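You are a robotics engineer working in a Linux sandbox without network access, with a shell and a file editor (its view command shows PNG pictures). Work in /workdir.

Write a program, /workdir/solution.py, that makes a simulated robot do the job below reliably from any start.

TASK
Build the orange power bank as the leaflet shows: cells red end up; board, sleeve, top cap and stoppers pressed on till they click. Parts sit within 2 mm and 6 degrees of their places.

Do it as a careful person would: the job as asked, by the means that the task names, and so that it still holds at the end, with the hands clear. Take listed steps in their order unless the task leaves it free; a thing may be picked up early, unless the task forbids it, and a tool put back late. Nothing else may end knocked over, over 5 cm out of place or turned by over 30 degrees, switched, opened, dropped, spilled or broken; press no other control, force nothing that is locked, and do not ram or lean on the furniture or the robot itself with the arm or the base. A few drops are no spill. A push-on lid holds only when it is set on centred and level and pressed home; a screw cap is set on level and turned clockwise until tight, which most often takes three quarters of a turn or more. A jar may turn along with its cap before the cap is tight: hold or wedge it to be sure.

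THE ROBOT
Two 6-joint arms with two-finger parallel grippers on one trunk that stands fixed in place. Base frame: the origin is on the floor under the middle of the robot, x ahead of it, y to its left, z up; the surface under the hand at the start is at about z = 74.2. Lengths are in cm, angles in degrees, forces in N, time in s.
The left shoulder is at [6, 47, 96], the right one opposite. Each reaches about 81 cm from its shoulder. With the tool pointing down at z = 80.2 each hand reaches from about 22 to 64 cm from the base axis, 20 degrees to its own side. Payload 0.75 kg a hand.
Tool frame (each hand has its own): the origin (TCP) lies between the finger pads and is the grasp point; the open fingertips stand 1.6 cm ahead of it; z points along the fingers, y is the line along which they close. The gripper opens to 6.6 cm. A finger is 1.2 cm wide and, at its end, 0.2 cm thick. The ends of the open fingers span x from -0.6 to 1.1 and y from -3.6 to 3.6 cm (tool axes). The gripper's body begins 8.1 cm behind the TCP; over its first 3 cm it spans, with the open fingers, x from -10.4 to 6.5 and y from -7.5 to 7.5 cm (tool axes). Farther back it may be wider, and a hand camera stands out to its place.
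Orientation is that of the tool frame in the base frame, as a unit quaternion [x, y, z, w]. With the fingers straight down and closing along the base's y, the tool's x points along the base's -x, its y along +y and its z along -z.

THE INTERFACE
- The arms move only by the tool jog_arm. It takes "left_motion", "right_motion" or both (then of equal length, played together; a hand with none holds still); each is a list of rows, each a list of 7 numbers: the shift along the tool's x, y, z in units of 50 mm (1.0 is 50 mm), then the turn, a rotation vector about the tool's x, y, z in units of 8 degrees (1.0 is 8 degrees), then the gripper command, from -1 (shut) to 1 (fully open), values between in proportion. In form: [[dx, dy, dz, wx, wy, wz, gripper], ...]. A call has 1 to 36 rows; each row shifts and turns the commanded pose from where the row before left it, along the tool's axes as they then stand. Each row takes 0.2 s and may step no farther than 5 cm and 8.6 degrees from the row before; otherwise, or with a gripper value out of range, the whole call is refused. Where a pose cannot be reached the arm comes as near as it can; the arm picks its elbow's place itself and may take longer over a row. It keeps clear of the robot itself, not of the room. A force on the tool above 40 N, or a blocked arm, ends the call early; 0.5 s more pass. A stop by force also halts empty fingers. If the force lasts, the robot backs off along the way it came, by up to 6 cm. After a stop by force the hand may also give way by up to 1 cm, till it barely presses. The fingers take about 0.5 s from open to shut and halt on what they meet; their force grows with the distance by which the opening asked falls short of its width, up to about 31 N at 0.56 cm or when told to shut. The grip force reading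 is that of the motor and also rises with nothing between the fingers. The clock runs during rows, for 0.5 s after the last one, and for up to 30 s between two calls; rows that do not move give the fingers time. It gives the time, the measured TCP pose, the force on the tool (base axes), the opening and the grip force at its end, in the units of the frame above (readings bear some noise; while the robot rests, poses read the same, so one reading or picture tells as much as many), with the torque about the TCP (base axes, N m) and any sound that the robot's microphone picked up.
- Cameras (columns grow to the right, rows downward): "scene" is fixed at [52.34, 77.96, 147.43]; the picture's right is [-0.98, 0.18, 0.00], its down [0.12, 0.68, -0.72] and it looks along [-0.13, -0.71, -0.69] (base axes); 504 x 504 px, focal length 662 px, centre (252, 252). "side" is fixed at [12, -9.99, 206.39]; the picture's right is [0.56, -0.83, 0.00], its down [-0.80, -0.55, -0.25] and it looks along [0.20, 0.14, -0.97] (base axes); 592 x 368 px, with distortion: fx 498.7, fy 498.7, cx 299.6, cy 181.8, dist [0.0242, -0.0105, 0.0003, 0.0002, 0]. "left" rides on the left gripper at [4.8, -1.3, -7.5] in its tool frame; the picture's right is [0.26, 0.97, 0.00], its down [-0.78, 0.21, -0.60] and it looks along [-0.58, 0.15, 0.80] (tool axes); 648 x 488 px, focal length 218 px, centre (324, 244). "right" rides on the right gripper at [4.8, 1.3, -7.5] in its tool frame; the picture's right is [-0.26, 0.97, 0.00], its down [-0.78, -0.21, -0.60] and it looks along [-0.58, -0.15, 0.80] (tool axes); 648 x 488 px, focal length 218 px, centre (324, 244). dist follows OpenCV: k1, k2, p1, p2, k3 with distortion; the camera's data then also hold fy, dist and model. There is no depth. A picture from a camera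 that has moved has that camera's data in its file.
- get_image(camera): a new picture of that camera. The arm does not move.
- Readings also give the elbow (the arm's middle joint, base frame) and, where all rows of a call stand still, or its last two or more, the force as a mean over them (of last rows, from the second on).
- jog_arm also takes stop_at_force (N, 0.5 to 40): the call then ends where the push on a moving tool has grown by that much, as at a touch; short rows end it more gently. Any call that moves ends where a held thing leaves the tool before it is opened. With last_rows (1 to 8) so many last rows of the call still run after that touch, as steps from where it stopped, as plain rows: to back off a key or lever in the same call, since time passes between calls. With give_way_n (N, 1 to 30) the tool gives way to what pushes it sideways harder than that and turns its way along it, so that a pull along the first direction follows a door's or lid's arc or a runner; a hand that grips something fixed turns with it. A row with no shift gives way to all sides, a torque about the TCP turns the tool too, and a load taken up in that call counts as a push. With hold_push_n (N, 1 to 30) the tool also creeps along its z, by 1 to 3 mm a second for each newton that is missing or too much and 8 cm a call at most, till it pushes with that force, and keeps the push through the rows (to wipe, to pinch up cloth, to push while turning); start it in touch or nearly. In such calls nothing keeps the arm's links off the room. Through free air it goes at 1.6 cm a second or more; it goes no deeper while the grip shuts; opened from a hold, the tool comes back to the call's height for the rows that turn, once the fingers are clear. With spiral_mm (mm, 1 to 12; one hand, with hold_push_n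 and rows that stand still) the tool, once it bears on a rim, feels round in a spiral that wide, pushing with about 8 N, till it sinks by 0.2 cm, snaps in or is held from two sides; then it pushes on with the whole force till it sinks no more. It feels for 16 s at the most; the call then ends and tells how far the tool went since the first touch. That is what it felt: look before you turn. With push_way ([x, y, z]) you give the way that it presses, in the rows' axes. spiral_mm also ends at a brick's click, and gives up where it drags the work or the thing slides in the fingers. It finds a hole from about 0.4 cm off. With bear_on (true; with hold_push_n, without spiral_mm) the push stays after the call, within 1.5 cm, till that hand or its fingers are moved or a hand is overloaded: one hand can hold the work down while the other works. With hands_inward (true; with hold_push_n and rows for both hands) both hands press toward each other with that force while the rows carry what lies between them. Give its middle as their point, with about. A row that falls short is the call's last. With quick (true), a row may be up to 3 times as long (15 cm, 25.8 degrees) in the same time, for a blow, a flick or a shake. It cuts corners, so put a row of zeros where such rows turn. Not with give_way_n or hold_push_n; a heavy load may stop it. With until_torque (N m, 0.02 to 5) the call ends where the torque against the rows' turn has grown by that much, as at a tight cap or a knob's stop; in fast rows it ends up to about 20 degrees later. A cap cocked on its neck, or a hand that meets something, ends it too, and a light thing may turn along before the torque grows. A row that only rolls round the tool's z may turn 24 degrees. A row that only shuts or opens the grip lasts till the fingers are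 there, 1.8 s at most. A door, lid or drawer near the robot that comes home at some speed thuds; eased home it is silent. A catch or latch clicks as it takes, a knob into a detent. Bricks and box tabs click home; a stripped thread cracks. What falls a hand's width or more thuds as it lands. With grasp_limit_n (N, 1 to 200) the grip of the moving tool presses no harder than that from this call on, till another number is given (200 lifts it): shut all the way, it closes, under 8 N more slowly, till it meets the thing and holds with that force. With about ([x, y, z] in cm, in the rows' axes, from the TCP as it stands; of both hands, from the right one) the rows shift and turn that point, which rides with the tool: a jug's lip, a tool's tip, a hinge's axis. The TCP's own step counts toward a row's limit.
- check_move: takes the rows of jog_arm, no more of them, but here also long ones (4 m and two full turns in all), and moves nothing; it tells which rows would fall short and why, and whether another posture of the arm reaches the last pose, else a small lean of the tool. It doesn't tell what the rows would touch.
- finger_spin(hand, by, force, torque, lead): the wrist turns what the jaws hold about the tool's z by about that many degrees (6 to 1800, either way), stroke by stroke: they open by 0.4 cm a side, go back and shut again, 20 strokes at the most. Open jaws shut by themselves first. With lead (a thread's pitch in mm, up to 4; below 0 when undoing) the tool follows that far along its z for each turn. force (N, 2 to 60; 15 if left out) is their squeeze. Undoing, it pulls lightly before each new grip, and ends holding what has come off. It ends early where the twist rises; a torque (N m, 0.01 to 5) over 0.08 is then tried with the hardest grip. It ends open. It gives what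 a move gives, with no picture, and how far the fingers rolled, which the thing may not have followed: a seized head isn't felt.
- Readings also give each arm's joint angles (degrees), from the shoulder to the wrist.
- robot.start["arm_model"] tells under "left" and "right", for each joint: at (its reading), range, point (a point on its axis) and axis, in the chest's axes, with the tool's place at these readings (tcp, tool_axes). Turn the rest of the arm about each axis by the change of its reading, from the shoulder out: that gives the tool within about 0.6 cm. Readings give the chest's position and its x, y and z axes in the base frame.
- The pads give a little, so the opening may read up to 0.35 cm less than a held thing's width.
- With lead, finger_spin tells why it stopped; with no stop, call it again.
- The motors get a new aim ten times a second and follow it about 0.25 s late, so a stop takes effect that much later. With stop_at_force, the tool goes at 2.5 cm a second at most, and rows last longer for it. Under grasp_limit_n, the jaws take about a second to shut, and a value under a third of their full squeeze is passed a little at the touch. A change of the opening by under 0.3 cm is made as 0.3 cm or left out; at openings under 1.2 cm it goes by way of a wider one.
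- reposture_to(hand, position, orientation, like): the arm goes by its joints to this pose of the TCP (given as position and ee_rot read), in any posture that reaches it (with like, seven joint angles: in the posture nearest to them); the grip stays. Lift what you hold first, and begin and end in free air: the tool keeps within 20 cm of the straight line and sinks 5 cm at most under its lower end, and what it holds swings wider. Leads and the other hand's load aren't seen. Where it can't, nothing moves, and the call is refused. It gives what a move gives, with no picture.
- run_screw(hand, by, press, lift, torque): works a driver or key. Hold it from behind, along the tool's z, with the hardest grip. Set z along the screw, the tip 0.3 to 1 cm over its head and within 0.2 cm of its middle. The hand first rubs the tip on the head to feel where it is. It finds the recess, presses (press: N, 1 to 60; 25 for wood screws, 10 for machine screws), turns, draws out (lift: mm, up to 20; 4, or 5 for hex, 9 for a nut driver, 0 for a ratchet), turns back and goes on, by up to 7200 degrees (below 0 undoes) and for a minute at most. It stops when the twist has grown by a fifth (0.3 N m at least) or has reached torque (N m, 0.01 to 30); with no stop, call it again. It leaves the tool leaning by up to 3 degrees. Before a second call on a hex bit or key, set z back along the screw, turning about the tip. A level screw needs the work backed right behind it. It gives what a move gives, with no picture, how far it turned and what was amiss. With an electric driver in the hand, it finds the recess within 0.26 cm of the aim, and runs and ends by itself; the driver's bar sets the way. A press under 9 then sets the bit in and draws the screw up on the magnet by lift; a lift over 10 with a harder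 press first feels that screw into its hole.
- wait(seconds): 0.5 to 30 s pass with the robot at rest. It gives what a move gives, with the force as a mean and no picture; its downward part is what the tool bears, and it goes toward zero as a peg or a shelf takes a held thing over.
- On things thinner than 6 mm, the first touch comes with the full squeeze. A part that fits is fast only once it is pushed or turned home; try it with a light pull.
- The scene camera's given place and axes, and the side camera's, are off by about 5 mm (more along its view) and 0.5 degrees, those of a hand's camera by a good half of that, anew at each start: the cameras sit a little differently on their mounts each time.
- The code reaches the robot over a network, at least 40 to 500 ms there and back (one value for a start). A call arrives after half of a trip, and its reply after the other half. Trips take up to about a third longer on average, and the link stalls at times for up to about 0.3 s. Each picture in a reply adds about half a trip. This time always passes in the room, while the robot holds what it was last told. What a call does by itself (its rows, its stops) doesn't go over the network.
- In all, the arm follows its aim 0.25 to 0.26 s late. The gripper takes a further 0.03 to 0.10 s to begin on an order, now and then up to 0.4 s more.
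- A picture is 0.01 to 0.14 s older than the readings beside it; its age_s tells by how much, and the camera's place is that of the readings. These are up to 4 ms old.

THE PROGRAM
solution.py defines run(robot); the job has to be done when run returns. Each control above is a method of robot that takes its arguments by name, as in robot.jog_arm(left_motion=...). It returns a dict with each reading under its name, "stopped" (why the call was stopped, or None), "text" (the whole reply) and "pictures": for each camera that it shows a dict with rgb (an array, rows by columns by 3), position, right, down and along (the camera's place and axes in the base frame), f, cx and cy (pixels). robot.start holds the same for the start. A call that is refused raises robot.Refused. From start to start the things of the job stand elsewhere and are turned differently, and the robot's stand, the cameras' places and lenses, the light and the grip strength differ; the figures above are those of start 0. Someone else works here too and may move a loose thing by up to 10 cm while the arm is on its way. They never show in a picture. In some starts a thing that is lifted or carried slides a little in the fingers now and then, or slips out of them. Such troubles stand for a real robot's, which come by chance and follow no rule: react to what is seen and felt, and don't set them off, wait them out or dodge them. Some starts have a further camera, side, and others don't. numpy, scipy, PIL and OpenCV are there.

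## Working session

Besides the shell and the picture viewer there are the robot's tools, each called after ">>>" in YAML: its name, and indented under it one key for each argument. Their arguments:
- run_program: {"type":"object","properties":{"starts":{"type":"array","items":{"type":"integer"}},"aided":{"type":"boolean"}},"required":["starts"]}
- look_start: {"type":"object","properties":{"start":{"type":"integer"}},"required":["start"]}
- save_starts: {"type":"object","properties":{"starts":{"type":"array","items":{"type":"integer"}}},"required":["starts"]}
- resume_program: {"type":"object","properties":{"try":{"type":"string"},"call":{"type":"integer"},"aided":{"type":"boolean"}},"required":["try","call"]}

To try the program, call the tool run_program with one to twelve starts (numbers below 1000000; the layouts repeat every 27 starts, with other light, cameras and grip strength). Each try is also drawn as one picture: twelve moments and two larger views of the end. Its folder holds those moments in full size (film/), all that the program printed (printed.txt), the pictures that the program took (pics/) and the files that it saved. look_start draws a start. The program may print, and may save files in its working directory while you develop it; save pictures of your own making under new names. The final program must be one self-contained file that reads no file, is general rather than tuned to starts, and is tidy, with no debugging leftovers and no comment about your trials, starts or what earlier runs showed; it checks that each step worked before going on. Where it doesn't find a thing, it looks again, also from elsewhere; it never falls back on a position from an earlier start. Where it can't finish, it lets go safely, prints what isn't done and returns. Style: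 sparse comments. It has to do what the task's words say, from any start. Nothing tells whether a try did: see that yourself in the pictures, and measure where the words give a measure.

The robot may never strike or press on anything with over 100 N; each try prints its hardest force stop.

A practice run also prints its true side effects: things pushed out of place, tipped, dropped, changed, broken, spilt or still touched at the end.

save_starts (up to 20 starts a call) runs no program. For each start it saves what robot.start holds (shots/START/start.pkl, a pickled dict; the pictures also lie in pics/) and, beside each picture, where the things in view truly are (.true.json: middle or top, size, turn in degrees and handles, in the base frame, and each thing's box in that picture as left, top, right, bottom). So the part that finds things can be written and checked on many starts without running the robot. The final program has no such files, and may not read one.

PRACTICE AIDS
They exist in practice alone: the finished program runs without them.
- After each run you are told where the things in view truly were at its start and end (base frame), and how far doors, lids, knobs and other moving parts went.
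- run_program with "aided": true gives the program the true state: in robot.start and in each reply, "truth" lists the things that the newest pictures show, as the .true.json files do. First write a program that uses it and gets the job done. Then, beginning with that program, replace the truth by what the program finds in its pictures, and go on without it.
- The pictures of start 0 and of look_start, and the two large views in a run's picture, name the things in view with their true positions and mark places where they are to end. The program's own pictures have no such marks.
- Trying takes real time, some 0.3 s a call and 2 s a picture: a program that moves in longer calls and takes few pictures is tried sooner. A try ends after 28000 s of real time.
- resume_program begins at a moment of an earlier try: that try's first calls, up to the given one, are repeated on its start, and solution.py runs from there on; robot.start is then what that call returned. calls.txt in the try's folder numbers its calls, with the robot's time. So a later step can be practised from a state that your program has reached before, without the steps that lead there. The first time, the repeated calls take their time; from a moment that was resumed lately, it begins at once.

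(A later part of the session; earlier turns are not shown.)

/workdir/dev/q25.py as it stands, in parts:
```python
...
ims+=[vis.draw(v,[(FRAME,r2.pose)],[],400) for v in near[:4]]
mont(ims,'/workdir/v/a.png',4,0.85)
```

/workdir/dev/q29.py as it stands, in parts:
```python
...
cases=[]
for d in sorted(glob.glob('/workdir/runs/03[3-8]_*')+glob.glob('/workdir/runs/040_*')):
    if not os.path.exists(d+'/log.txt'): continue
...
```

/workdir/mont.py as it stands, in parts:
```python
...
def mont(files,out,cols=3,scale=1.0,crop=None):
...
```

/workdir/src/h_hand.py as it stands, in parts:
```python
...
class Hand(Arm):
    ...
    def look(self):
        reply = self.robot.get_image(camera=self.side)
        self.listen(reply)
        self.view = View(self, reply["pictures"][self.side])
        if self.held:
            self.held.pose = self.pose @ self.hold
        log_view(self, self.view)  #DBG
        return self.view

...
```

```bash
cd /workdir; cat src/i_table.py
```

```text
from h_hand import *  #DEV


# ---------------------------------------------------------------- finding things

CORNER, SCALE, SIZE = np.array([14.0, -22.0]), 0.15, (400, 560)
MAT_SIZE, MAT_THICKNESS = np.array([35.0, 50.0]), 0.2
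SHELF_POST = np.array([-8.0, 41.0])  # From the middle of the mat.
EASY_REACH = 41


def ramp(value, low, high):
    return np.clip((value - low) / (high - low), 0, 1)


def tint(view, grey, colour):
    """How much each pixel has of a colour, the mat's grey being known."""
    r, g, b = np.moveaxis(cv2.GaussianBlur(view.rgb.astype(np.float32), (0, 0), 0.7) / grey, -1, 0)
    light = (r + g + b) / 3
    r, g, b = (channel / (light + 0.1) for channel in (r, g, b))
    return {"green": lambda: ramp(g - np.maximum(r, b), 0.04, 0.14),
            "orange": lambda: ramp(r - b, 0.4, 0.65) * ramp(g - b, 0.1, 0.2),
            "blue": lambda: ramp(b - g, 0.08, 0.2) * ramp(g - r, 0.55, 0.35),
            "pink": lambda: ramp(r - g, 0.1, 0.2) * ramp(g - b, 0.22, 0.14),
            "dark": lambda: ramp(light, 0.85, 0.5) * ramp(np.abs(r - b), 0.35, 0.2)}[colour]()


def corneredness(view, solids):
    free = cv2.erode(view.without(solids), np.ones((3, 3)))[..., None]
    x, y = (slope * free for slope in view.slope(0.7))
    size = norm(x) + norm(y) + 0.06
    xx, xy, yy = (cv2.GaussianBlur(np.sum(a * b, -1) / size ** 2, (0, 0), 3.5) for a, b in ((x, x), (x, y), (y, y)))
    return np.sqrt(np.maximum(xx + yy - np.hypot(xx - yy, 2 * xy), 0))


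def chart(views, images, z, solids=()):
    """The mean of the images on a level plane, leaving out what the solids hide."""
    total = weights = 0
    xs, ys = (CORNER[k] + SCALE * np.arange(SIZE[k], dtype=np.float32) for k in (0, 1))
    for view, image in zip(views, images):
        flat, seen, _ = view.laid_on(shift(*CORNER, z), SCALE, SIZE, image, view.without(solids))
        x, y, height = pos(view.pose) - z * UP
        weight = seen * height ** 2 / (height ** 2 + (xs - x) ** 2 + (ys[:, None] - y) ** 2) ** 2 * 400
        weight = weight.reshape(weight.shape + (1,) * (flat.ndim - 2))
        total, weights = total + weight * flat, weights + weight
    return (total / (weights + 0.02)).astype(np.float32)


def peaks(score, count, apart):
    """Places and pixels of the chart's highest peaks."""
    size = int(apart / SCALE) * 2 + 1
    rows, columns = np.nonzero((score == cv2.dilate(score, np.ones((size, size)))) & (score > 0))
    order = np.argsort(-score[rows, columns])[:count]
    return [(CORNER + SCALE * np.array([j, i]), (i, j)) for i, j in zip(rows[order], columns[order])]


def edge_field(image, faint):
    """The way in which the edges run, as the cosine and sine of twice their angle; short where they are faint."""
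    x, y = (cv2.Sobel(image, -1, k, 1 - k).reshape(image.shape) for k in (1, 0))
    return np.sum([x * x - y * y, 2 * x * y], -1) / (np.sum(x * x + y * y, -1) + faint ** 2)


def footprints(layer, length, width, count):
    """Where a rectangle stands out in a chart, of a tint by its area, of colours by its outline: score, place, yaw."""
    side = span(np.hypot(length, width) / 2 + 1.5, SCALE)
    points = np.stack(np.broadcast_arrays(side, side[:, None], 0), -1)
    yaws = np.arange(0, 180, 6) * DEG if abs(length - width) > 0.1 else np.zeros(1)
    block = prism(length, width, -9, 9, 0.3 if len(yaws) > 1 else length / 2)
    distances = np.float32([block.moved(turn(2, yaw)).distance(points) for yaw in yaws])
    if layer.ndim == 2:
        areas = [(np.float32(d < 0), np.clip(0.75 - np.abs(d - 0.75), 0, 0.4)) for d in distances]
        scores = [cv2.filter2D(layer, -1, core / core.sum() - 0.7 * fringe / fringe.sum()) for core, fringe in areas]
    else:
        lines = edge_field(layer, 80)
        rims = [edge_field(np.tanh(d / 0.15)[..., None], 2) for d in distances]
        scores = [sum(cv2.filter2D(line, -1, kernel) for line, kernel in zip(lines, rim)) / np.hypot(*rim).sum()
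                  for rim in rims]
    best, which = np.max(scores, 0), np.argmax(scores, 0)
    return [(best[at], place, yaws[which[at]]) for place, at in peaks(best, count, min(length, width) * 0.8)]


def nearest_views(views, place, count=5):
    seen = [view for view in views if view.shows(view.project(place[None]))[0]]
    return sorted(seen, key=lambda view: norm(pos(view.pose) - place))[:count]


def find_leaflet(views, mat):
    """The leaflet leans back beyond the mat. Its print is sharp on that plane, and darkest 10 cm right of centre."""
    greys = [view.rgb.mean(2, dtype=np.float32) for view in views]
    prints = [np.tanh((cv2.GaussianBlur(g, (0, 0), 1.5) - cv2.GaussianBlur(g, (0, 0), 5)) / 10) for g in greys]

    def flattened(images, corner, size):
        plane = corner @ turn(1, np.pi / 2) @ turn(2, np.pi / 2)
        return np.array([flat * seen for flat, seen, _ in
                         (view.laid_on(plane, 0.4, size, image) for view, image in zip(views, images))])

    def sharpness(base):
        flats = flattened(prints, base @ shift(y=-18), (90, 45))
        return np.sum(flats.sum(0) ** 2 - (flats ** 2).sum(0))

    beyond, yaw = grid(np.arange(1, 15, 0.7), span(9, 3) * DEG).T
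    base = max(placed(mat[0] + MAT_SIZE[0] / 2 + beyond, mat[1], MAT_Z, yaw) @ turn(1, LEAFLET_LEAN), key=sharpness)
    strips = flattened(greys, base @ shift(0, -30, 2.5), (100, 13))
    light = (strips.sum(0) + 20) / ((strips > 0).sum(0) + 0.1)
    darkest = -30 + 0.4 * (11 + np.convolve(light.mean(0), np.ones(23), "valid").argmin())
    return prism(4, 45, 0, 28, at=(2, darkest + 10)).moved(base)


LEAFLET_LEAN = 20 * DEG
UPRIGHT, ON_FACE, ON_END, ON_HEAD = np.eye(4), turn(0, np.pi / 2), turn(1, np.pi / 2), turn(0, np.pi)
END_FOR_END = shift(z=SLEEVE.size[2]) @ turn(1, np.pi)
# How many there are of a shape, how they mostly lie, and at what share of their height they show best.
Kind = collections.namedtuple("Kind", "count lies plainest")
KIT = {SLEEVE: Kind(1, [ON_FACE, UPRIGHT, ON_END], 1.0), CELL: Kind(6, [UPRIGHT, ON_FACE], 0.55),
       CARRIER: Kind(1, [UPRIGHT], 1.0), CAP: Kind(1, [UPRIGHT], 1.0), FRAME: Kind(1, [UPRIGHT], 0.7),
       BOARD: Kind(1, [UPRIGHT], 0.3), STOPPER: Kind(2, [UPRIGHT, ON_END, ON_HEAD], 0.6)}
ROBOT = ([prism(30, 140, 60, 88), prism(37, 140, 60, 81)]
         + [prism(19, 19, 70, 104, 9.5, at=(6, y)) for y in (47, -47)])


def attitudes(shape, tilted):
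    """Turns that cover the ways in which a part can lie: flat on a face, or tilted."""
    found = []
    for pitch in range(0, 181, 15):
        count = 1 if shape is CELL else max(2 * round(6 * np.sin(pitch * DEG)), 1)
        for roll in np.arange(count) * 180 / count:
            if tilted != (pitch % 90 == roll % 90 == 0):
                yaws = np.arange(0, 360 if pitch % 180 else 1 if shape is CELL else 180, 12)
                found += list(turn(2, yaws * DEG) @ turn(1, pitch * DEG) @ turn(2, roll * DEG))
    return found


def relief(solids):
    """A chart of how high the solids stand above the mat."""
    heights = np.zeros(SIZE[::-1], np.float32)
    for solid in sorted(solids, key=lambda solid: solid.corners[:, 2].max()):
        rim = cv2.convexHull(np.int32(np.round((solid.corners[:, :2] - CORNER) / SCALE)))
        cv2.fillConvexPoly(heights, rim, solid.corners[:, 2].max() - MAT_Z)
    return heights


def is_propped(part):
    """Whether something lies under the part."""
    return pos(part.middle)[2] > apply(resting(part.shape, part.pose), part.shape.middle)[0, 2] + 0.2


def stopper_poses(place, floor=MAT_Z):
    return [lying(STOPPER, T, place, 0, floor) for T in attitudes(STOPPER, False)]


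def sureness(result):
    """A match's support, marked down where little of the part is seen."""
    return (result.support * result.count + 6) / (result.count + 25)


def distinct(shape, results, solids):
    """The fair matches, the best first, that lie neither in each other nor in the solids."""
    kept = []
    for result in sorted(results, key=lambda result: (0.45 - result.support) * result.count):
        part = Part(shape, result.pose)
        if result.support > 0.45 and all(solid.distance(pos(part.middle)) > 0 for solid in solids):
            kept.append(result)
            solids = solids + [part.hull]
    return kept


def top_end_up(pose, views, solids):
    """The sleeve's pose with the right end as its top: the lettering on its broad faces is nearer to that end."""
    side, solids = 5 * pose[2, 2], [solid.shrunk(-0.3) for solid in solids]
    for view, face in itertools.product(views, (-1, 1)):
        spots = grid(span(2.4, 0.1), [2.6 * face], 4.35 + span(2.2, 0.1))
        pixels = view.project(apply(pose, spots))
        seen = view.shows(pixels) & ~hidden(apply(pose, spots), pos(view.pose), solids)
        if face * unit(pos(inv(pose) @ view.pose) - spots.mean(0))[1] > 0.2 and seen.mean() > 0.9:
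            colour = lookup(view.rgb, pixels).astype(float)
            pale = colour[:, 2] / (colour[:, 0] + 1)
            side += ramp(pale - np.median(pale), 0.08, 0.25) * seen @ (spots[:, 2] - 4.35)
    note("     lettering %.0f" % side, pose[2, :3])  #DBG
    return pose if side >= 0 else pose @ END_FOR_END


class Table:
    """What is known of the parts and of the things round them."""

    def __init__(self):
        self.parts, self.lost, self.foams, self.room = [], [], [], list(ROBOT)
        self.grey = self.stack = self.views = None
        self.mat = CORNER + SCALE * np.array(SIZE) / 2
        self.levelled = False
        self.ruled_out, self.lanes, self.uneven = [], [], []
        self.give = 0.0  # How far the hand may brush into foam and loose parts, where there is no other way.

    def solids(self, *but):
        """All that is in the way, but these parts. The things of the other job lie low, right of the mat."""
        edge = min([self.mat[1] - MAT_SIZE[1] / 2 - 2.5] + [pos(part.middle)[1] - 6.5 for part in self.parts])
        other_job = prism(MAT_SIZE[0], 40, MAT_Z, MAT_Z + 2.2, at=(self.mat[0], edge - 20))
        yielding = [solid.shrunk(self.give) for solid in solids_of(self.parts, *but, *self.built()) + self.foams]
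        return solids_of(self.built(), *but) + yielding + self.room + [other_job]

    def of(self, shape):
        return [part for part in self.parts if part.shape is shape]

    def loose(self, shape):
        return [part for part in self.of(shape) if part.seat is None]

    def built(self):
        return [part for part in self.parts if part.seat is not None]

    def move_stack(self, pose):
        self.stack = placed(*pos(pose)[:2], MAT_Z, yaw_of(pose))
        for part in self.built():
            part.pose = self.stack @ part.seat

    def find_room(self, views):
        """Finds the mat and its leaflet, and leaves room for the next leaflet and for the shelf on the left."""
        colours = chart(views, [view.rgb.astype(np.float32) for view in views], MAT_Z)
        middle = colours[150:380, 110:240].reshape(-1, 3)
        self.grey = np.median(middle[np.ptp(middle, axis=1) < 0.2 * middle.mean(1)], 0)
        r, g, b = np.moveaxis(colours / self.grey, -1, 0)
        matlike = (np.abs(r - b) < 0.04) & (np.abs(r - g) < 0.04) & (np.abs(g - 1) < 0.3)
        self.mat = peaks(cv2.blur(matlike.astype(np.float32), tuple((MAT_SIZE / SCALE).astype(int))), 1, 5)[0][0]
        far, right = self.mat + MAT_SIZE * [0.5, -0.5]
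        other_leaflet = prism(4, 45, 0, 28, at=(2, -25.5)).moved(shift(far + 1, right, MAT_Z) @ turn(1, LEAFLET_LEAN))
        shelf = prism(60, 40, MAT_Z, MAT_Z + 90, at=self.mat + SHELF_POST + [-30, 20])
        self.room = ROBOT + [find_leaflet(views, self.mat), other_leaflet, shelf]

    def find_foams(self, views):
        images = [tint(view, self.grey, "pink") for view in views]
        self.foams = []
        for height, least in ((1.85, 40), (0.8, 2)):
            pink = chart(views, images, MAT_Z + height, solids_of(self.parts) + self.foams) > 0.5
            pink = cv2.morphologyEx(pink.astype(np.uint8), cv2.MORPH_OPEN, np.ones((5, 5)))
            for contour in cv2.findContours(pink, cv2.RETR_EXTERNAL, cv2.CHAIN_APPROX_SIMPLE)[0]:
                middle, size, yaw = cv2.minAreaRect(contour)
                place, size = CORNER + SCALE * np.array(middle), SCALE * (np.array(size) + 1)
                if size.prod() > least and (np.abs(place - self.mat) < MAT_SIZE / 2).all():
                    self.foams.append(prism(*size + 0.4, 0, height).moved(placed(*place, MAT_Z, yaw * DEG)))

    def site_costs(self, places, shoulder):
        """What speaks against building at these places: the reach, and the room that the hand needs at other parts."""
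        costs = 1.3 * np.maximum(np.abs(norm(places - shoulder[:2]) - EASY_REACH) - 5, 0)
        for weight, points in self.lanes:
            room = norm(places[:, None] - points[:, :2]).min(1, initial=99) - norm(CARRIER.size[:2]) / 2
            costs += weight * np.interp(room, [-4, 0, 1.5], [1, 0.6, 0])
        return costs

    def free_spots(self, part, shoulders):
        """Places on the mat to put a part, within easy reach of these shoulders, and what speaks against each."""
        places = self.mat + grid(span(15, 1.5), span(22.5, 1.5))
        points = np.c_[places, np.full(len(places), MAT_Z + 0.5)]
        room = np.min([solid.distance(points) for solid in self.solids(part) + self.uneven]
                      + [*(MAT_SIZE / 2 + 1.5 - np.abs(places - self.mat)).T], 0)
        radius = norm(part.shape.size if part.shape is SLEEVE or part.pose[2, 2] < 0.7 else part.shape.size[:2]) / 2
        costs = np.where(room > 0.65 * radius + 1, 4 / np.maximum(room - 0.85 * radius, 0.5), np.inf)
        costs += norm(places - pos(part.pose)[:2]) / 30
        for shoulder in shoulders:
            costs += np.maximum(np.abs(norm(places - shoulder[:2]) - EASY_REACH) - 7, 0) / 3
        if part.shape is CARRIER:
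            costs += self.site_costs(places, shoulders[0])
        if self.built():
            costs += np.maximum(15 - norm(places - pos(self.stack)[:2]), 0) / 2
        chosen = []
        for k in np.argsort(costs):
            if len(chosen) < 6 and np.isfinite(costs[k]) and all(norm(places[k] - places[j]) > 4 for j in chosen):
                chosen.append(k)
        return places[chosen], costs[chosen]

    def in_bounds(self, place):
        near_mat = (np.abs(place - self.mat) < MAT_SIZE / 2 + [9, 11]).all()
        return near_mat and min(solid.distance(np.r_[place, MAT_Z + 0.5]) for solid in self.room) > 1

    def stopper_hints(self, views, count):
        solids = solids_of(self.parts) + self.foams
        layer = chart(views, [corneredness(view, solids) for view in views], MAT_Z + 0.7, solids)
        places = [place for place, _ in peaks(cv2.GaussianBlur(layer, (0, 0), 2), 120, 1.5)
                  if self.in_bounds(place) and all(norm(place - other) > 1.5 for other in self.ruled_out)]
        places.sort(key=lambda place: place[1] < self.mat[1] - MAT_SIZE[1] / 2 - 1)
        return [stopper_poses(place) for place in places[:count]]

    def hints(self, shape, views, count, lies, floor=MAT_Z):
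        """Places where a part of this shape may be, the likeliest first, each with poses to try there."""
        if shape is STOPPER:
            return self.stopper_hints(views, count)
        images = [tint(view, self.grey, shape.colour) if shape.colour else np.float32(view.rgb) for view in views]
        found = []
        for lie in lies:
            size = np.abs(lie[:3, :3]) @ shape.size
            layer = chart(views, images, floor + KIT[shape].plainest * size[2], solids_of(self.parts))
            for score, place, yaw in footprints(layer, *size[:2], count + 8):
                pose = lying(shape, lie, place, yaw, floor)
                if shape is CELL:
                    poses = [pose, pose @ shift(z=6.5) @ turn(1, np.pi)]
                else:
                    poses = variants(shape, pose, (-4, 0, 4), (0, -9, 9, -18, 18) if shape is BOARD else (0,))
                if score > 0.15 and self.in_bounds(place):
                    found.append((score, poses))
        return [poses for _, poses in sorted(found, key=lambda entry: -entry[0])[:count]]

    def fallen(self, part, views):
        """Where a lost part may have come to rest: in a seat, flat on the mat or on other things, or leaning."""
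        shape, step = part.shape, 0.15 if part.shape is STOPPER else 0.3
        for coming in STEPS[len(self.built()):]:
            if coming.shape is shape and self.built():
                yield variants(shape, self.stack @ coming.seat, span(15, 5), (0, -6, 6))
        spots = pos(part.middle)[:2] + grid(span(27 * step, step), span(27 * step, step))
        ground, near = relief(solids_of(self.parts) + self.foams), nearest_views(views, pos(part.middle), 4)
        for tilted in (False, True):
            found = []
            for T in attitudes(shape, tilted):
                body = apply(T, shape.body)
                z = (lookup(ground, (spots[:, None] + body[:, :2] - CORNER) / SCALE) - body[:, 2]).max(1)
                rise = z + body[:, 2].min()
                places = np.c_[spots, MAT_Z + z][(not tilted) | (rise > 0.03) & (rise < 0.6 + 9 * (shape is CELL))]
                if len(places) and near:
                    pose = shift(*places.mean(0)) @ T @ shift(*-shape.middle)
                    scores = scored(shape, pose, places - places.mean(0), step, near)
                    found.append((scores.max(), shift(*places[scores.argmax()] - places.mean(0)) @ pose))
            for _, pose in sorted(found, key=lambda entry: -entry[0])[:6]:
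                yield variants(shape, pose, (-4, 0, 4), (0, -6, 6))

    def settled(self, shape, result, views):
        """The match laid flat on the mat, or on the bare table beside it, unless the pictures speak against that."""
        flat = resting(shape, result.pose)
        place = apply(flat, shape.middle)[0, :2]
        if norm(gap(flat, result.pose)[3:]) > 6 * DEG and shape is not STOPPER:
            return result
        beyond = (np.abs(place - self.mat) - MAT_SIZE / 2).max()
        heights = [0] * int(beyond < 1.5) + [-MAT_THICKNESS] * int(beyond > -0.5)
        again = locate(shape, [flat] + (stopper_poses(place) if shape is STOPPER else []),
                       grid(span(0.45, 0.15), span(0.45, 0.15), heights), 0.15, views,
                       [0.3, 0.3, 0.02, 0.005, 0.005, 0.1], self.solids())
        sunk = foot(Part(shape, result.pose)) < MAT_Z + min(heights) - 0.2
        lying_cell = shape is CELL and abs(flat[2, 2]) < 0.5
        return again if sunk or lying_cell or again.support > result.support - 0.07 else result

    def is_absurd(self, shape, result):
        """Whether a match cannot be the part: in the table, in another thing, or among the other job's things."""
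        part = Part(shape, result.pose)
        place = pos(part.middle)
        if shape is STOPPER:
            buried = np.any([other.hull.distance(apply(part.middle, shape.body)) < 0 for other in self.parts], 0)
            if buried.mean() > 0.35 or any(norm(place - pos(other.middle)) < 1.3 for other in self.of(shape)):
                return True
            if any(norm(place[:2] - other) < 1 for other in self.ruled_out):
                return True
        astray = place[1] < self.mat[1] - MAT_SIZE[1] / 2 - 2 and sureness(result) < 0.65
        return result.count < 40 or astray or self.levelled and foot(part) < MAT_Z - 0.5

    def examine(self, shape, poses, views, within=0.75):
        """The best match for a part near one of the poses."""
        heights = (-0.1, 0.15, 0.45, 0.8) if self.levelled else span(1.2, 0.3)
        near = nearest_views(views, apply(poses[0], shape.middle)[0])
        shifts = grid(span(within, 0.15), span(within, 0.15), (-0.2, 0) if shape is STOPPER else heights)
        tilt = 0.1 if shape in (BOARD, STOPPER) else 0.04
        spread = [0.3, 0.3, 0.15, tilt, tilt, 0.1]
        result = locate(shape, poses, shifts, 0.15, near, spread, self.solids(), tries=6 if shape is STOPPER else 3)
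        if shape is STOPPER and 0.45 < result.support < 0.68:
            tipped = variants(shape, result.pose, (-6, 0, 6), (-20, -10, 10, 20))
            result = max(result, locate(shape, tipped, grid(*[span(0.2, 0.1)] * 3), 0.1, near, spread, self.solids()),
                         key=merit)
        if self.levelled and foot(Part(shape, result.pose)) < MAT_Z + 0.45:
            result = self.settled(shape, result, near)
        note("     hint", shape.name, apply(result.pose, shape.middle)[0], result.pose[2, :3], "%.2f %d" % result[1:3])  #DBG
        if shape is SLEEVE:
            result = result._replace(pose=top_end_up(result.pose, near, solids_of(self.parts) + self.foams))
        return result._replace(support=0) if self.is_absurd(shape, result) else result

    def find(self, shape, views):
        """Adds the missing parts of this shape, as far as the pictures show them."""
        kind, results = KIT[shape], []
        wanted, lost = kind.count - len(self.of(shape)), [part for part in self.lost if part.shape is shape]
        if not wanted:
            return
        lies = kind.lies + [ON_HEAD] * (len(kind.lies) == 1 and len(lost))
        for poses in itertools.chain(([part.pose] for part in lost), self.hints(shape, views, wanted + 6, lies),
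                                     *(self.fallen(part, views) for part in lost)):
            result = self.examine(shape, poses, views)
            results = distinct(shape, results + [result], solids_of(self.parts))
            if sum(sureness(result) > (0.7 if lost else 0.58) for result in results) >= wanted:
                break
        for result in results[:wanted]:
            part = lost.pop() if lost else Part(shape, None)
            part.pose, part.checked = result.pose, False
            self.parts.append(part)
        self.lost = [part for part in self.lost if part not in self.parts]

    def forget(self, part):
        self.parts.remove(part)
        self.lost.append(part)
        part.lost_at = part.pose

    def is_gone(self, shape, pose, views, *parts):
        near = nearest_views(views, apply(pose, shape.middle)[0])
        result = fit(shape, pose, near, [0.3, 0.3, 0.05, 0.01, 0.01, 0.05], self.solids(*parts), 0.3)
        note("     there?", shape.name, pos(pose), "%.2f %d" % result[1:3])  #DBG
        return result.count > 40 and result.support < 0.42

    def find_stack(self, views):
        built = self.built()
        top = max((part for part in built if part.shape in (CARRIER, FRAME, SLEEVE, CAP)), key=lambda p: p.seat[2, 3])
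        self.parts = [part for part in self.parts if part not in built]
        turns = turn(2, np.array([0, np.pi])) @ inv(top.seat)
        results = [self.examine(merged(built), [pose @ T for pose in poses for T in turns], views)
                   for poses in self.hints(top.shape, views, 4, [UPRIGHT], MAT_Z + top.seat[2, 3])]
        self.parts += built
        best = max(results, key=merit, default=None)
        if best and best.support > 0.45:
            self.move_stack(best.pose)

    def update(self, views, held=None):
        """Forgets the parts that are no longer where they were, and looks for all that is missing."""
        built, self.views = self.built(), views
        for part in [part for part in self.parts if part is not held and part not in built]:
            if self.is_gone(part.shape, part.pose, views, part):
                self.forget(part)
        if built and self.is_gone(merged(built), self.stack, views, *built):
            self.find_stack(views)
        for shape in KIT:
            if shape is STOPPER and len(views) == len(SURVEY):
                self.find_foams(views)
            self.find(shape, views)
        self.uneven += [part.hull for part in self.parts if part is not held and part not in built and is_propped(part)]

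    def inspect(self, stopper, views):
        """Judges a stopper anew by close pictures: so small a thing is easily mistaken from afar."""
        place, floor = pos(stopper.middle)[:2], foot(stopper) if foot(stopper) > MAT_Z + 1 else MAT_Z
        self.parts.remove(stopper)
        result = self.examine(STOPPER, [stopper.pose] + stopper_poses(place, floor), views, 1.5)
        if 0.38 < result.support < 0.68:  # It may lean on something.
            poses = shift(*place, floor + 0.6) @ np.array(attitudes(STOPPER, True)[::2]) @ shift(*-STOPPER.middle)
            leaning = self.examine(STOPPER, poses, views)
            result = leaning if leaning.support > max(0.64, result.support + 0.05) else result
        for view in views: show(view, STOPPER, result, self.solids(), "inspect%d" % id(view), stopper.pose)  #DBG
        if result.support > 0.55:
            stopper.pose, stopper.checked = result.pose, True
            self.parts.append(stopper)
            return
        self.ruled_out.append(place)
        if stopper.lost_at is not None:
            stopper.pose = stopper.lost_at
            self.lost.append(stopper)
```

```bash
cd /workdir; ls runs/047_start411/pics | grep png | tr '\n' ' '; cat mont.py; cat dev/harness.py; cat lg
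```

```text
000_left.png 000_right.png 000_scene.png 000_side.png 005_left.png 007_left.png 010_left.png 012_left.png 015_left.png 018_left.png 020_left.png 023_left.png 025_left.png 028_left.png 030_left.png 033_left.png 035_left.png 038_left.png 042_left.png 044_left.png 047_left.png 049_left.png 053_left.png 056_left.png 058_left.png 061_left.png 067_left.png 075_left.png 077_left.png 086_left.png 090_left.png 097_left.png 099_left.png 1000_left.png 1002_left.png 1004_left.png 1006_left.png 1009_left.png 1019_left.png 1020_left.png 1023_left.png 1025_left.png 1027_left.png 1029_left.png 1032_left.png 1040_left.png 1042_left.png 1044_left.png 1046_left.png 1048_left.png 1051_left.png 1061_left.png 1062_left.png 1065_left.png 1067_left.png 1069_left.png 1071_left.png 1073_left.png 1081_left.png 1083_left.png 1085_left.png 1087_left.png 1089_left.png 108_left.png 1093_left.png 1100_left.png 1101_left.png 1104_left.png 1106_left.png 1108_left.png 1110_left.png 1112_left.png 1120_left.png 1122_left.png 1124_left.png 1126_left.png 1128_left.png 1131_left.png 1138_left.png 113_left.png 1147_left.png 1149_left.png 1151_left.png 1153_left.png 1155_left.png 1158_left.png 1165_left.png 116_left.png 1173_left.png 123_left.png 125_left.png 139_left.png 143_left.png 147_left.png 154_left.png 157_left.png 164_left.png 168_left.png 172_left.png 180_left.png 183_left.png 190_left.png 194_left.png 198_left.png 204_left.png 206_left.png 221_left.png 226_left.png 239_left.png 243_left.png 250_left.png 253_left.png 261_left.png 264_left.png 271_left.png 273_left.png 282_left.png 285_left.png 292_left.png 295_left.png 304_left.png 308_left.png 322_left.png 325_left.png 333_left.png 336_left.png 345_left.png 349_left.png 352_left.png 361_left.png 363_left.png 373_left.png 381_left.png 386_right.png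 388_right.png 390_right.png 392_right.png 394_right.png 396_right.png 398_right.png 400_right.png 402_right.png 405_right.png 407_right.png 409_right.png 411_right.png 413_right.png 417_left.png 426_left.png 428_left.png 436_left.png 439_left.png 446_left.png 449_left.png 457_left.png 460_left.png 469_left.png 471_left.png 482_left.png 491_left.png 513_left.png 516_left.png 523_left.png 526_left.png 533_left.png 541_left.png 555_left.png 558_left.png 568_left.png 577_left.png 584_left.png 587_left.png 593_left.png 595_left.png 597_left.png 599_left.png 601_left.png 604_left.png 607_left.png 609_left.png 613_left.png 615_left.png 617_left.png 619_left.png 623_left.png 625_left.png 627_left.png 629_left.png 632_left.png 635_left.png 637_left.png 639_left.png 642_left.png 644_left.png 646_left.png 648_left.png 650_left.png 653_left.png 655_left.png 657_left.png 659_left.png 661_left.png 663_left.png 665_left.png 667_left.png 669_left.png 672_left.png 675_left.png 678_left.png 680_left.png 684_right.png 696_right.png 698_right.png 700_right.png 702_right.png 705_left.png 709_left.png 711_left.png 713_left.png 716_left.png 729_left.png 731_left.png 733_left.png 736_left.png 739_left.png 742_left.png 744_left.png 746_left.png 751_right.png 765_right.png 767_right.png 769_right.png 771_right.png 774_left.png 777_left.png 779_left.png 781_left.png 786_right.png 798_right.png 800_right.png 802_right.png 804_right.png 807_left.png 811_left.png 813_left.png 815_left.png 819_right.png 829_right.png 831_right.png 833_right.png 835_right.png 839_left.png 841_left.png 844_left.png 846_left.png 850_right.png 859_right.png 867_right.png 870_left.png 872_left.png 874_left.png 876_left.png 880_left.png 892_left.png 900_left.png 902_left.png 904_left.png 906_left.png 908_left.png 911_left.png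 918_left.png 926_left.png 928_left.png 930_left.png 933_left.png 935_left.png 938_left.png 949_left.png 957_left.png 959_left.png 961_left.png 963_left.png 965_left.png 968_left.png 977_left.png 978_left.png 981_left.png 984_left.png 986_left.png 988_left.png 990_left.png 998_left.png import sys, cv2, numpy as np
def mont(files,out,cols=3,scale=1.0,crop=None):
    ims=[]
    for f in files:
        im=cv2.imread(f) if isinstance(f,str) else f
        if im is None: continue
        if crop: im=im[crop[1]:crop[3],crop[0]:crop[2]]
        im=cv2.resize(im,None,fx=scale,fy=scale,interpolation=cv2.INTER_CUBIC if scale>1 else cv2.INTER_AREA)
        if isinstance(f,str): cv2.putText(im,'/'.join(f.split('/')[-3:]).replace('/pics',''),(3,12),0,0.4,(0,255,255),1)
        ims.append(im)
    h=max(i.shape[0] for i in ims); w=max(i.shape[1] for i in ims)
    rows=(len(ims)+cols-1)//cols
    M=np.zeros((rows*h,cols*w,3),np.uint8)
    for k,i in enumerate(ims):
        M[(k//cols)*h:(k//cols)*h+i.shape[0],(k%cols)*w:(k%cols)*w+i.shape[1]]=i
    cv2.imwrite(out,M)
def crops(items,out,cols=3,size=600):
    ims=[]
    for f,cx,cy,r in items:
        im=cv2.imread(f) if isinstance(f,str) else f
        M=np.array([[size/(2*r),0,size/2-(cx)*size/(2*r)],[0,size/(2*r),size/2-(cy)*size/(2*r)]])
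        ims.append(cv2.warpAffine(im,M,(size,size),flags=cv2.INTER_CUBIC))
    mont(ims,out,cols)
def plot(series,w=600,h=300,title='',pts=True):
    im=np.full((h,w,3),255,np.uint8)
    X=np.concatenate([np.asarray(s[0],float) for s in series]);Y=np.concatenate([np.asarray(s[1],float) for s in series])
    x0,x1,y0,y1=X.min(),X.max()+1e-9,Y.min(),Y.max()+1e-9
    f=lambda x,y:(int(45+(x-x0)/(x1-x0)*(w-55)),int(h-20-(y-y0)/(y1-y0)*(h-40)))
    for t in np.linspace(0,1,5):
        y=y0+t*(y1-y0);cv2.line(im,f(x0,y),f(x1,y),(225,225,225));cv2.putText(im,'%.2f'%y,(0,f(x0,y)[1]+4),0,.38,(0,0,0))
        x=x0+t*(x1-x0);cv2.putText(im,'%.2f'%x,(f(x,y0)[0]-25,h-4),0,.38,(0,0,0))
    cols=[(200,0,0),(0,0,220),(0,150,0),(0,140,255),(150,0,150),(120,120,0)]
    for k,(x,y) in enumerate(series):
        P=[f(a,b) for a,b in zip(x,y)]
        cv2.polylines(im,[np.array(P)],False,cols[k%6],1,cv2.LINE_AA)
        if pts:
            for p in P: cv2.circle(im,p,2,cols[k%6],-1)
    cv2.putText(im,title,(60,12),0,.45,(0,0,0))
    return im
import os; os.environ['OPENBLAS_NUM_THREADS']='1'
import sys; sys.path[:0]=['/workdir/src','/workdir/dev','/workdir']
import pickle,time,numpy as np,cv2
cv2.setNumThreads(1)
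np.set_printoptions(precision=2,suppress=True,linewidth=170)
class Proxy:
    def __init__(s,robot,n=0): s.r=robot;s.n=n;s.start=robot.start;s.Refused=robot.Refused;s.truth=[];s.last=robot.start
    def __getattr__(s,name):
        if name.startswith('__') or name=='r': raise AttributeError(name)
        f=getattr(s.r,name)
        def g(**kw):
            s.n+=1;out=f(**kw);s.last=out if 't' in out else s.last
            if s.n>1900: raise SystemExit('too many calls')
            return out
        return g
    def __getstate__(s): return {'n':s.n}
#!/bin/bash
# lg run from [lines]
sed -n "/$2/,\$p" runs/$1/log.txt | grep -vE "there\?|^ \[|inspect1" | sed -E 's/ bias.*//; s/; the commanded pose.*//' | cut -c1-${W:-150} | head -${3:-40}
```

```bash
cd /workdir; cat > dev/pv.py <<'E'
# usage: pv.py run out cols scale t0 t1   (pictures the program took between two robot times)
import sys,glob,os,cv2
sys.path.insert(0,'/workdir')
from mont import mont
run=glob.glob('/workdir/runs/'+sys.argv[1]+'*')[0]
calls=[l.split() for l in open(run+'/calls.txt') if 'get_image' in l]
pics=sorted([p for p in glob.glob(run+'/pics/*.png') if not os.path.basename(p).startswith('000')],key=lambda p:int(os.path.basename(p).split('_')[0]))
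print(len(calls),len(pics))
ims=[]
for c,p in zip(calls,pics):
    if float(sys.argv[5])<=float(c[1])<=float(sys.argv[6]):
        im=cv2.imread(p);cv2.putText(im,f'{c[0]} {c[1]}s {os.path.basename(p)}',(3,22),0,.8,(0,255,255),2);ims.append(im)
mont(ims,'/workdir/v/'+sys.argv[2]+'.png',int(sys.argv[3]),float(sys.argv[4]))
E
python dev/pv.py 047_start411 a 4 0.6 800 1010
```

```text
288 288
```

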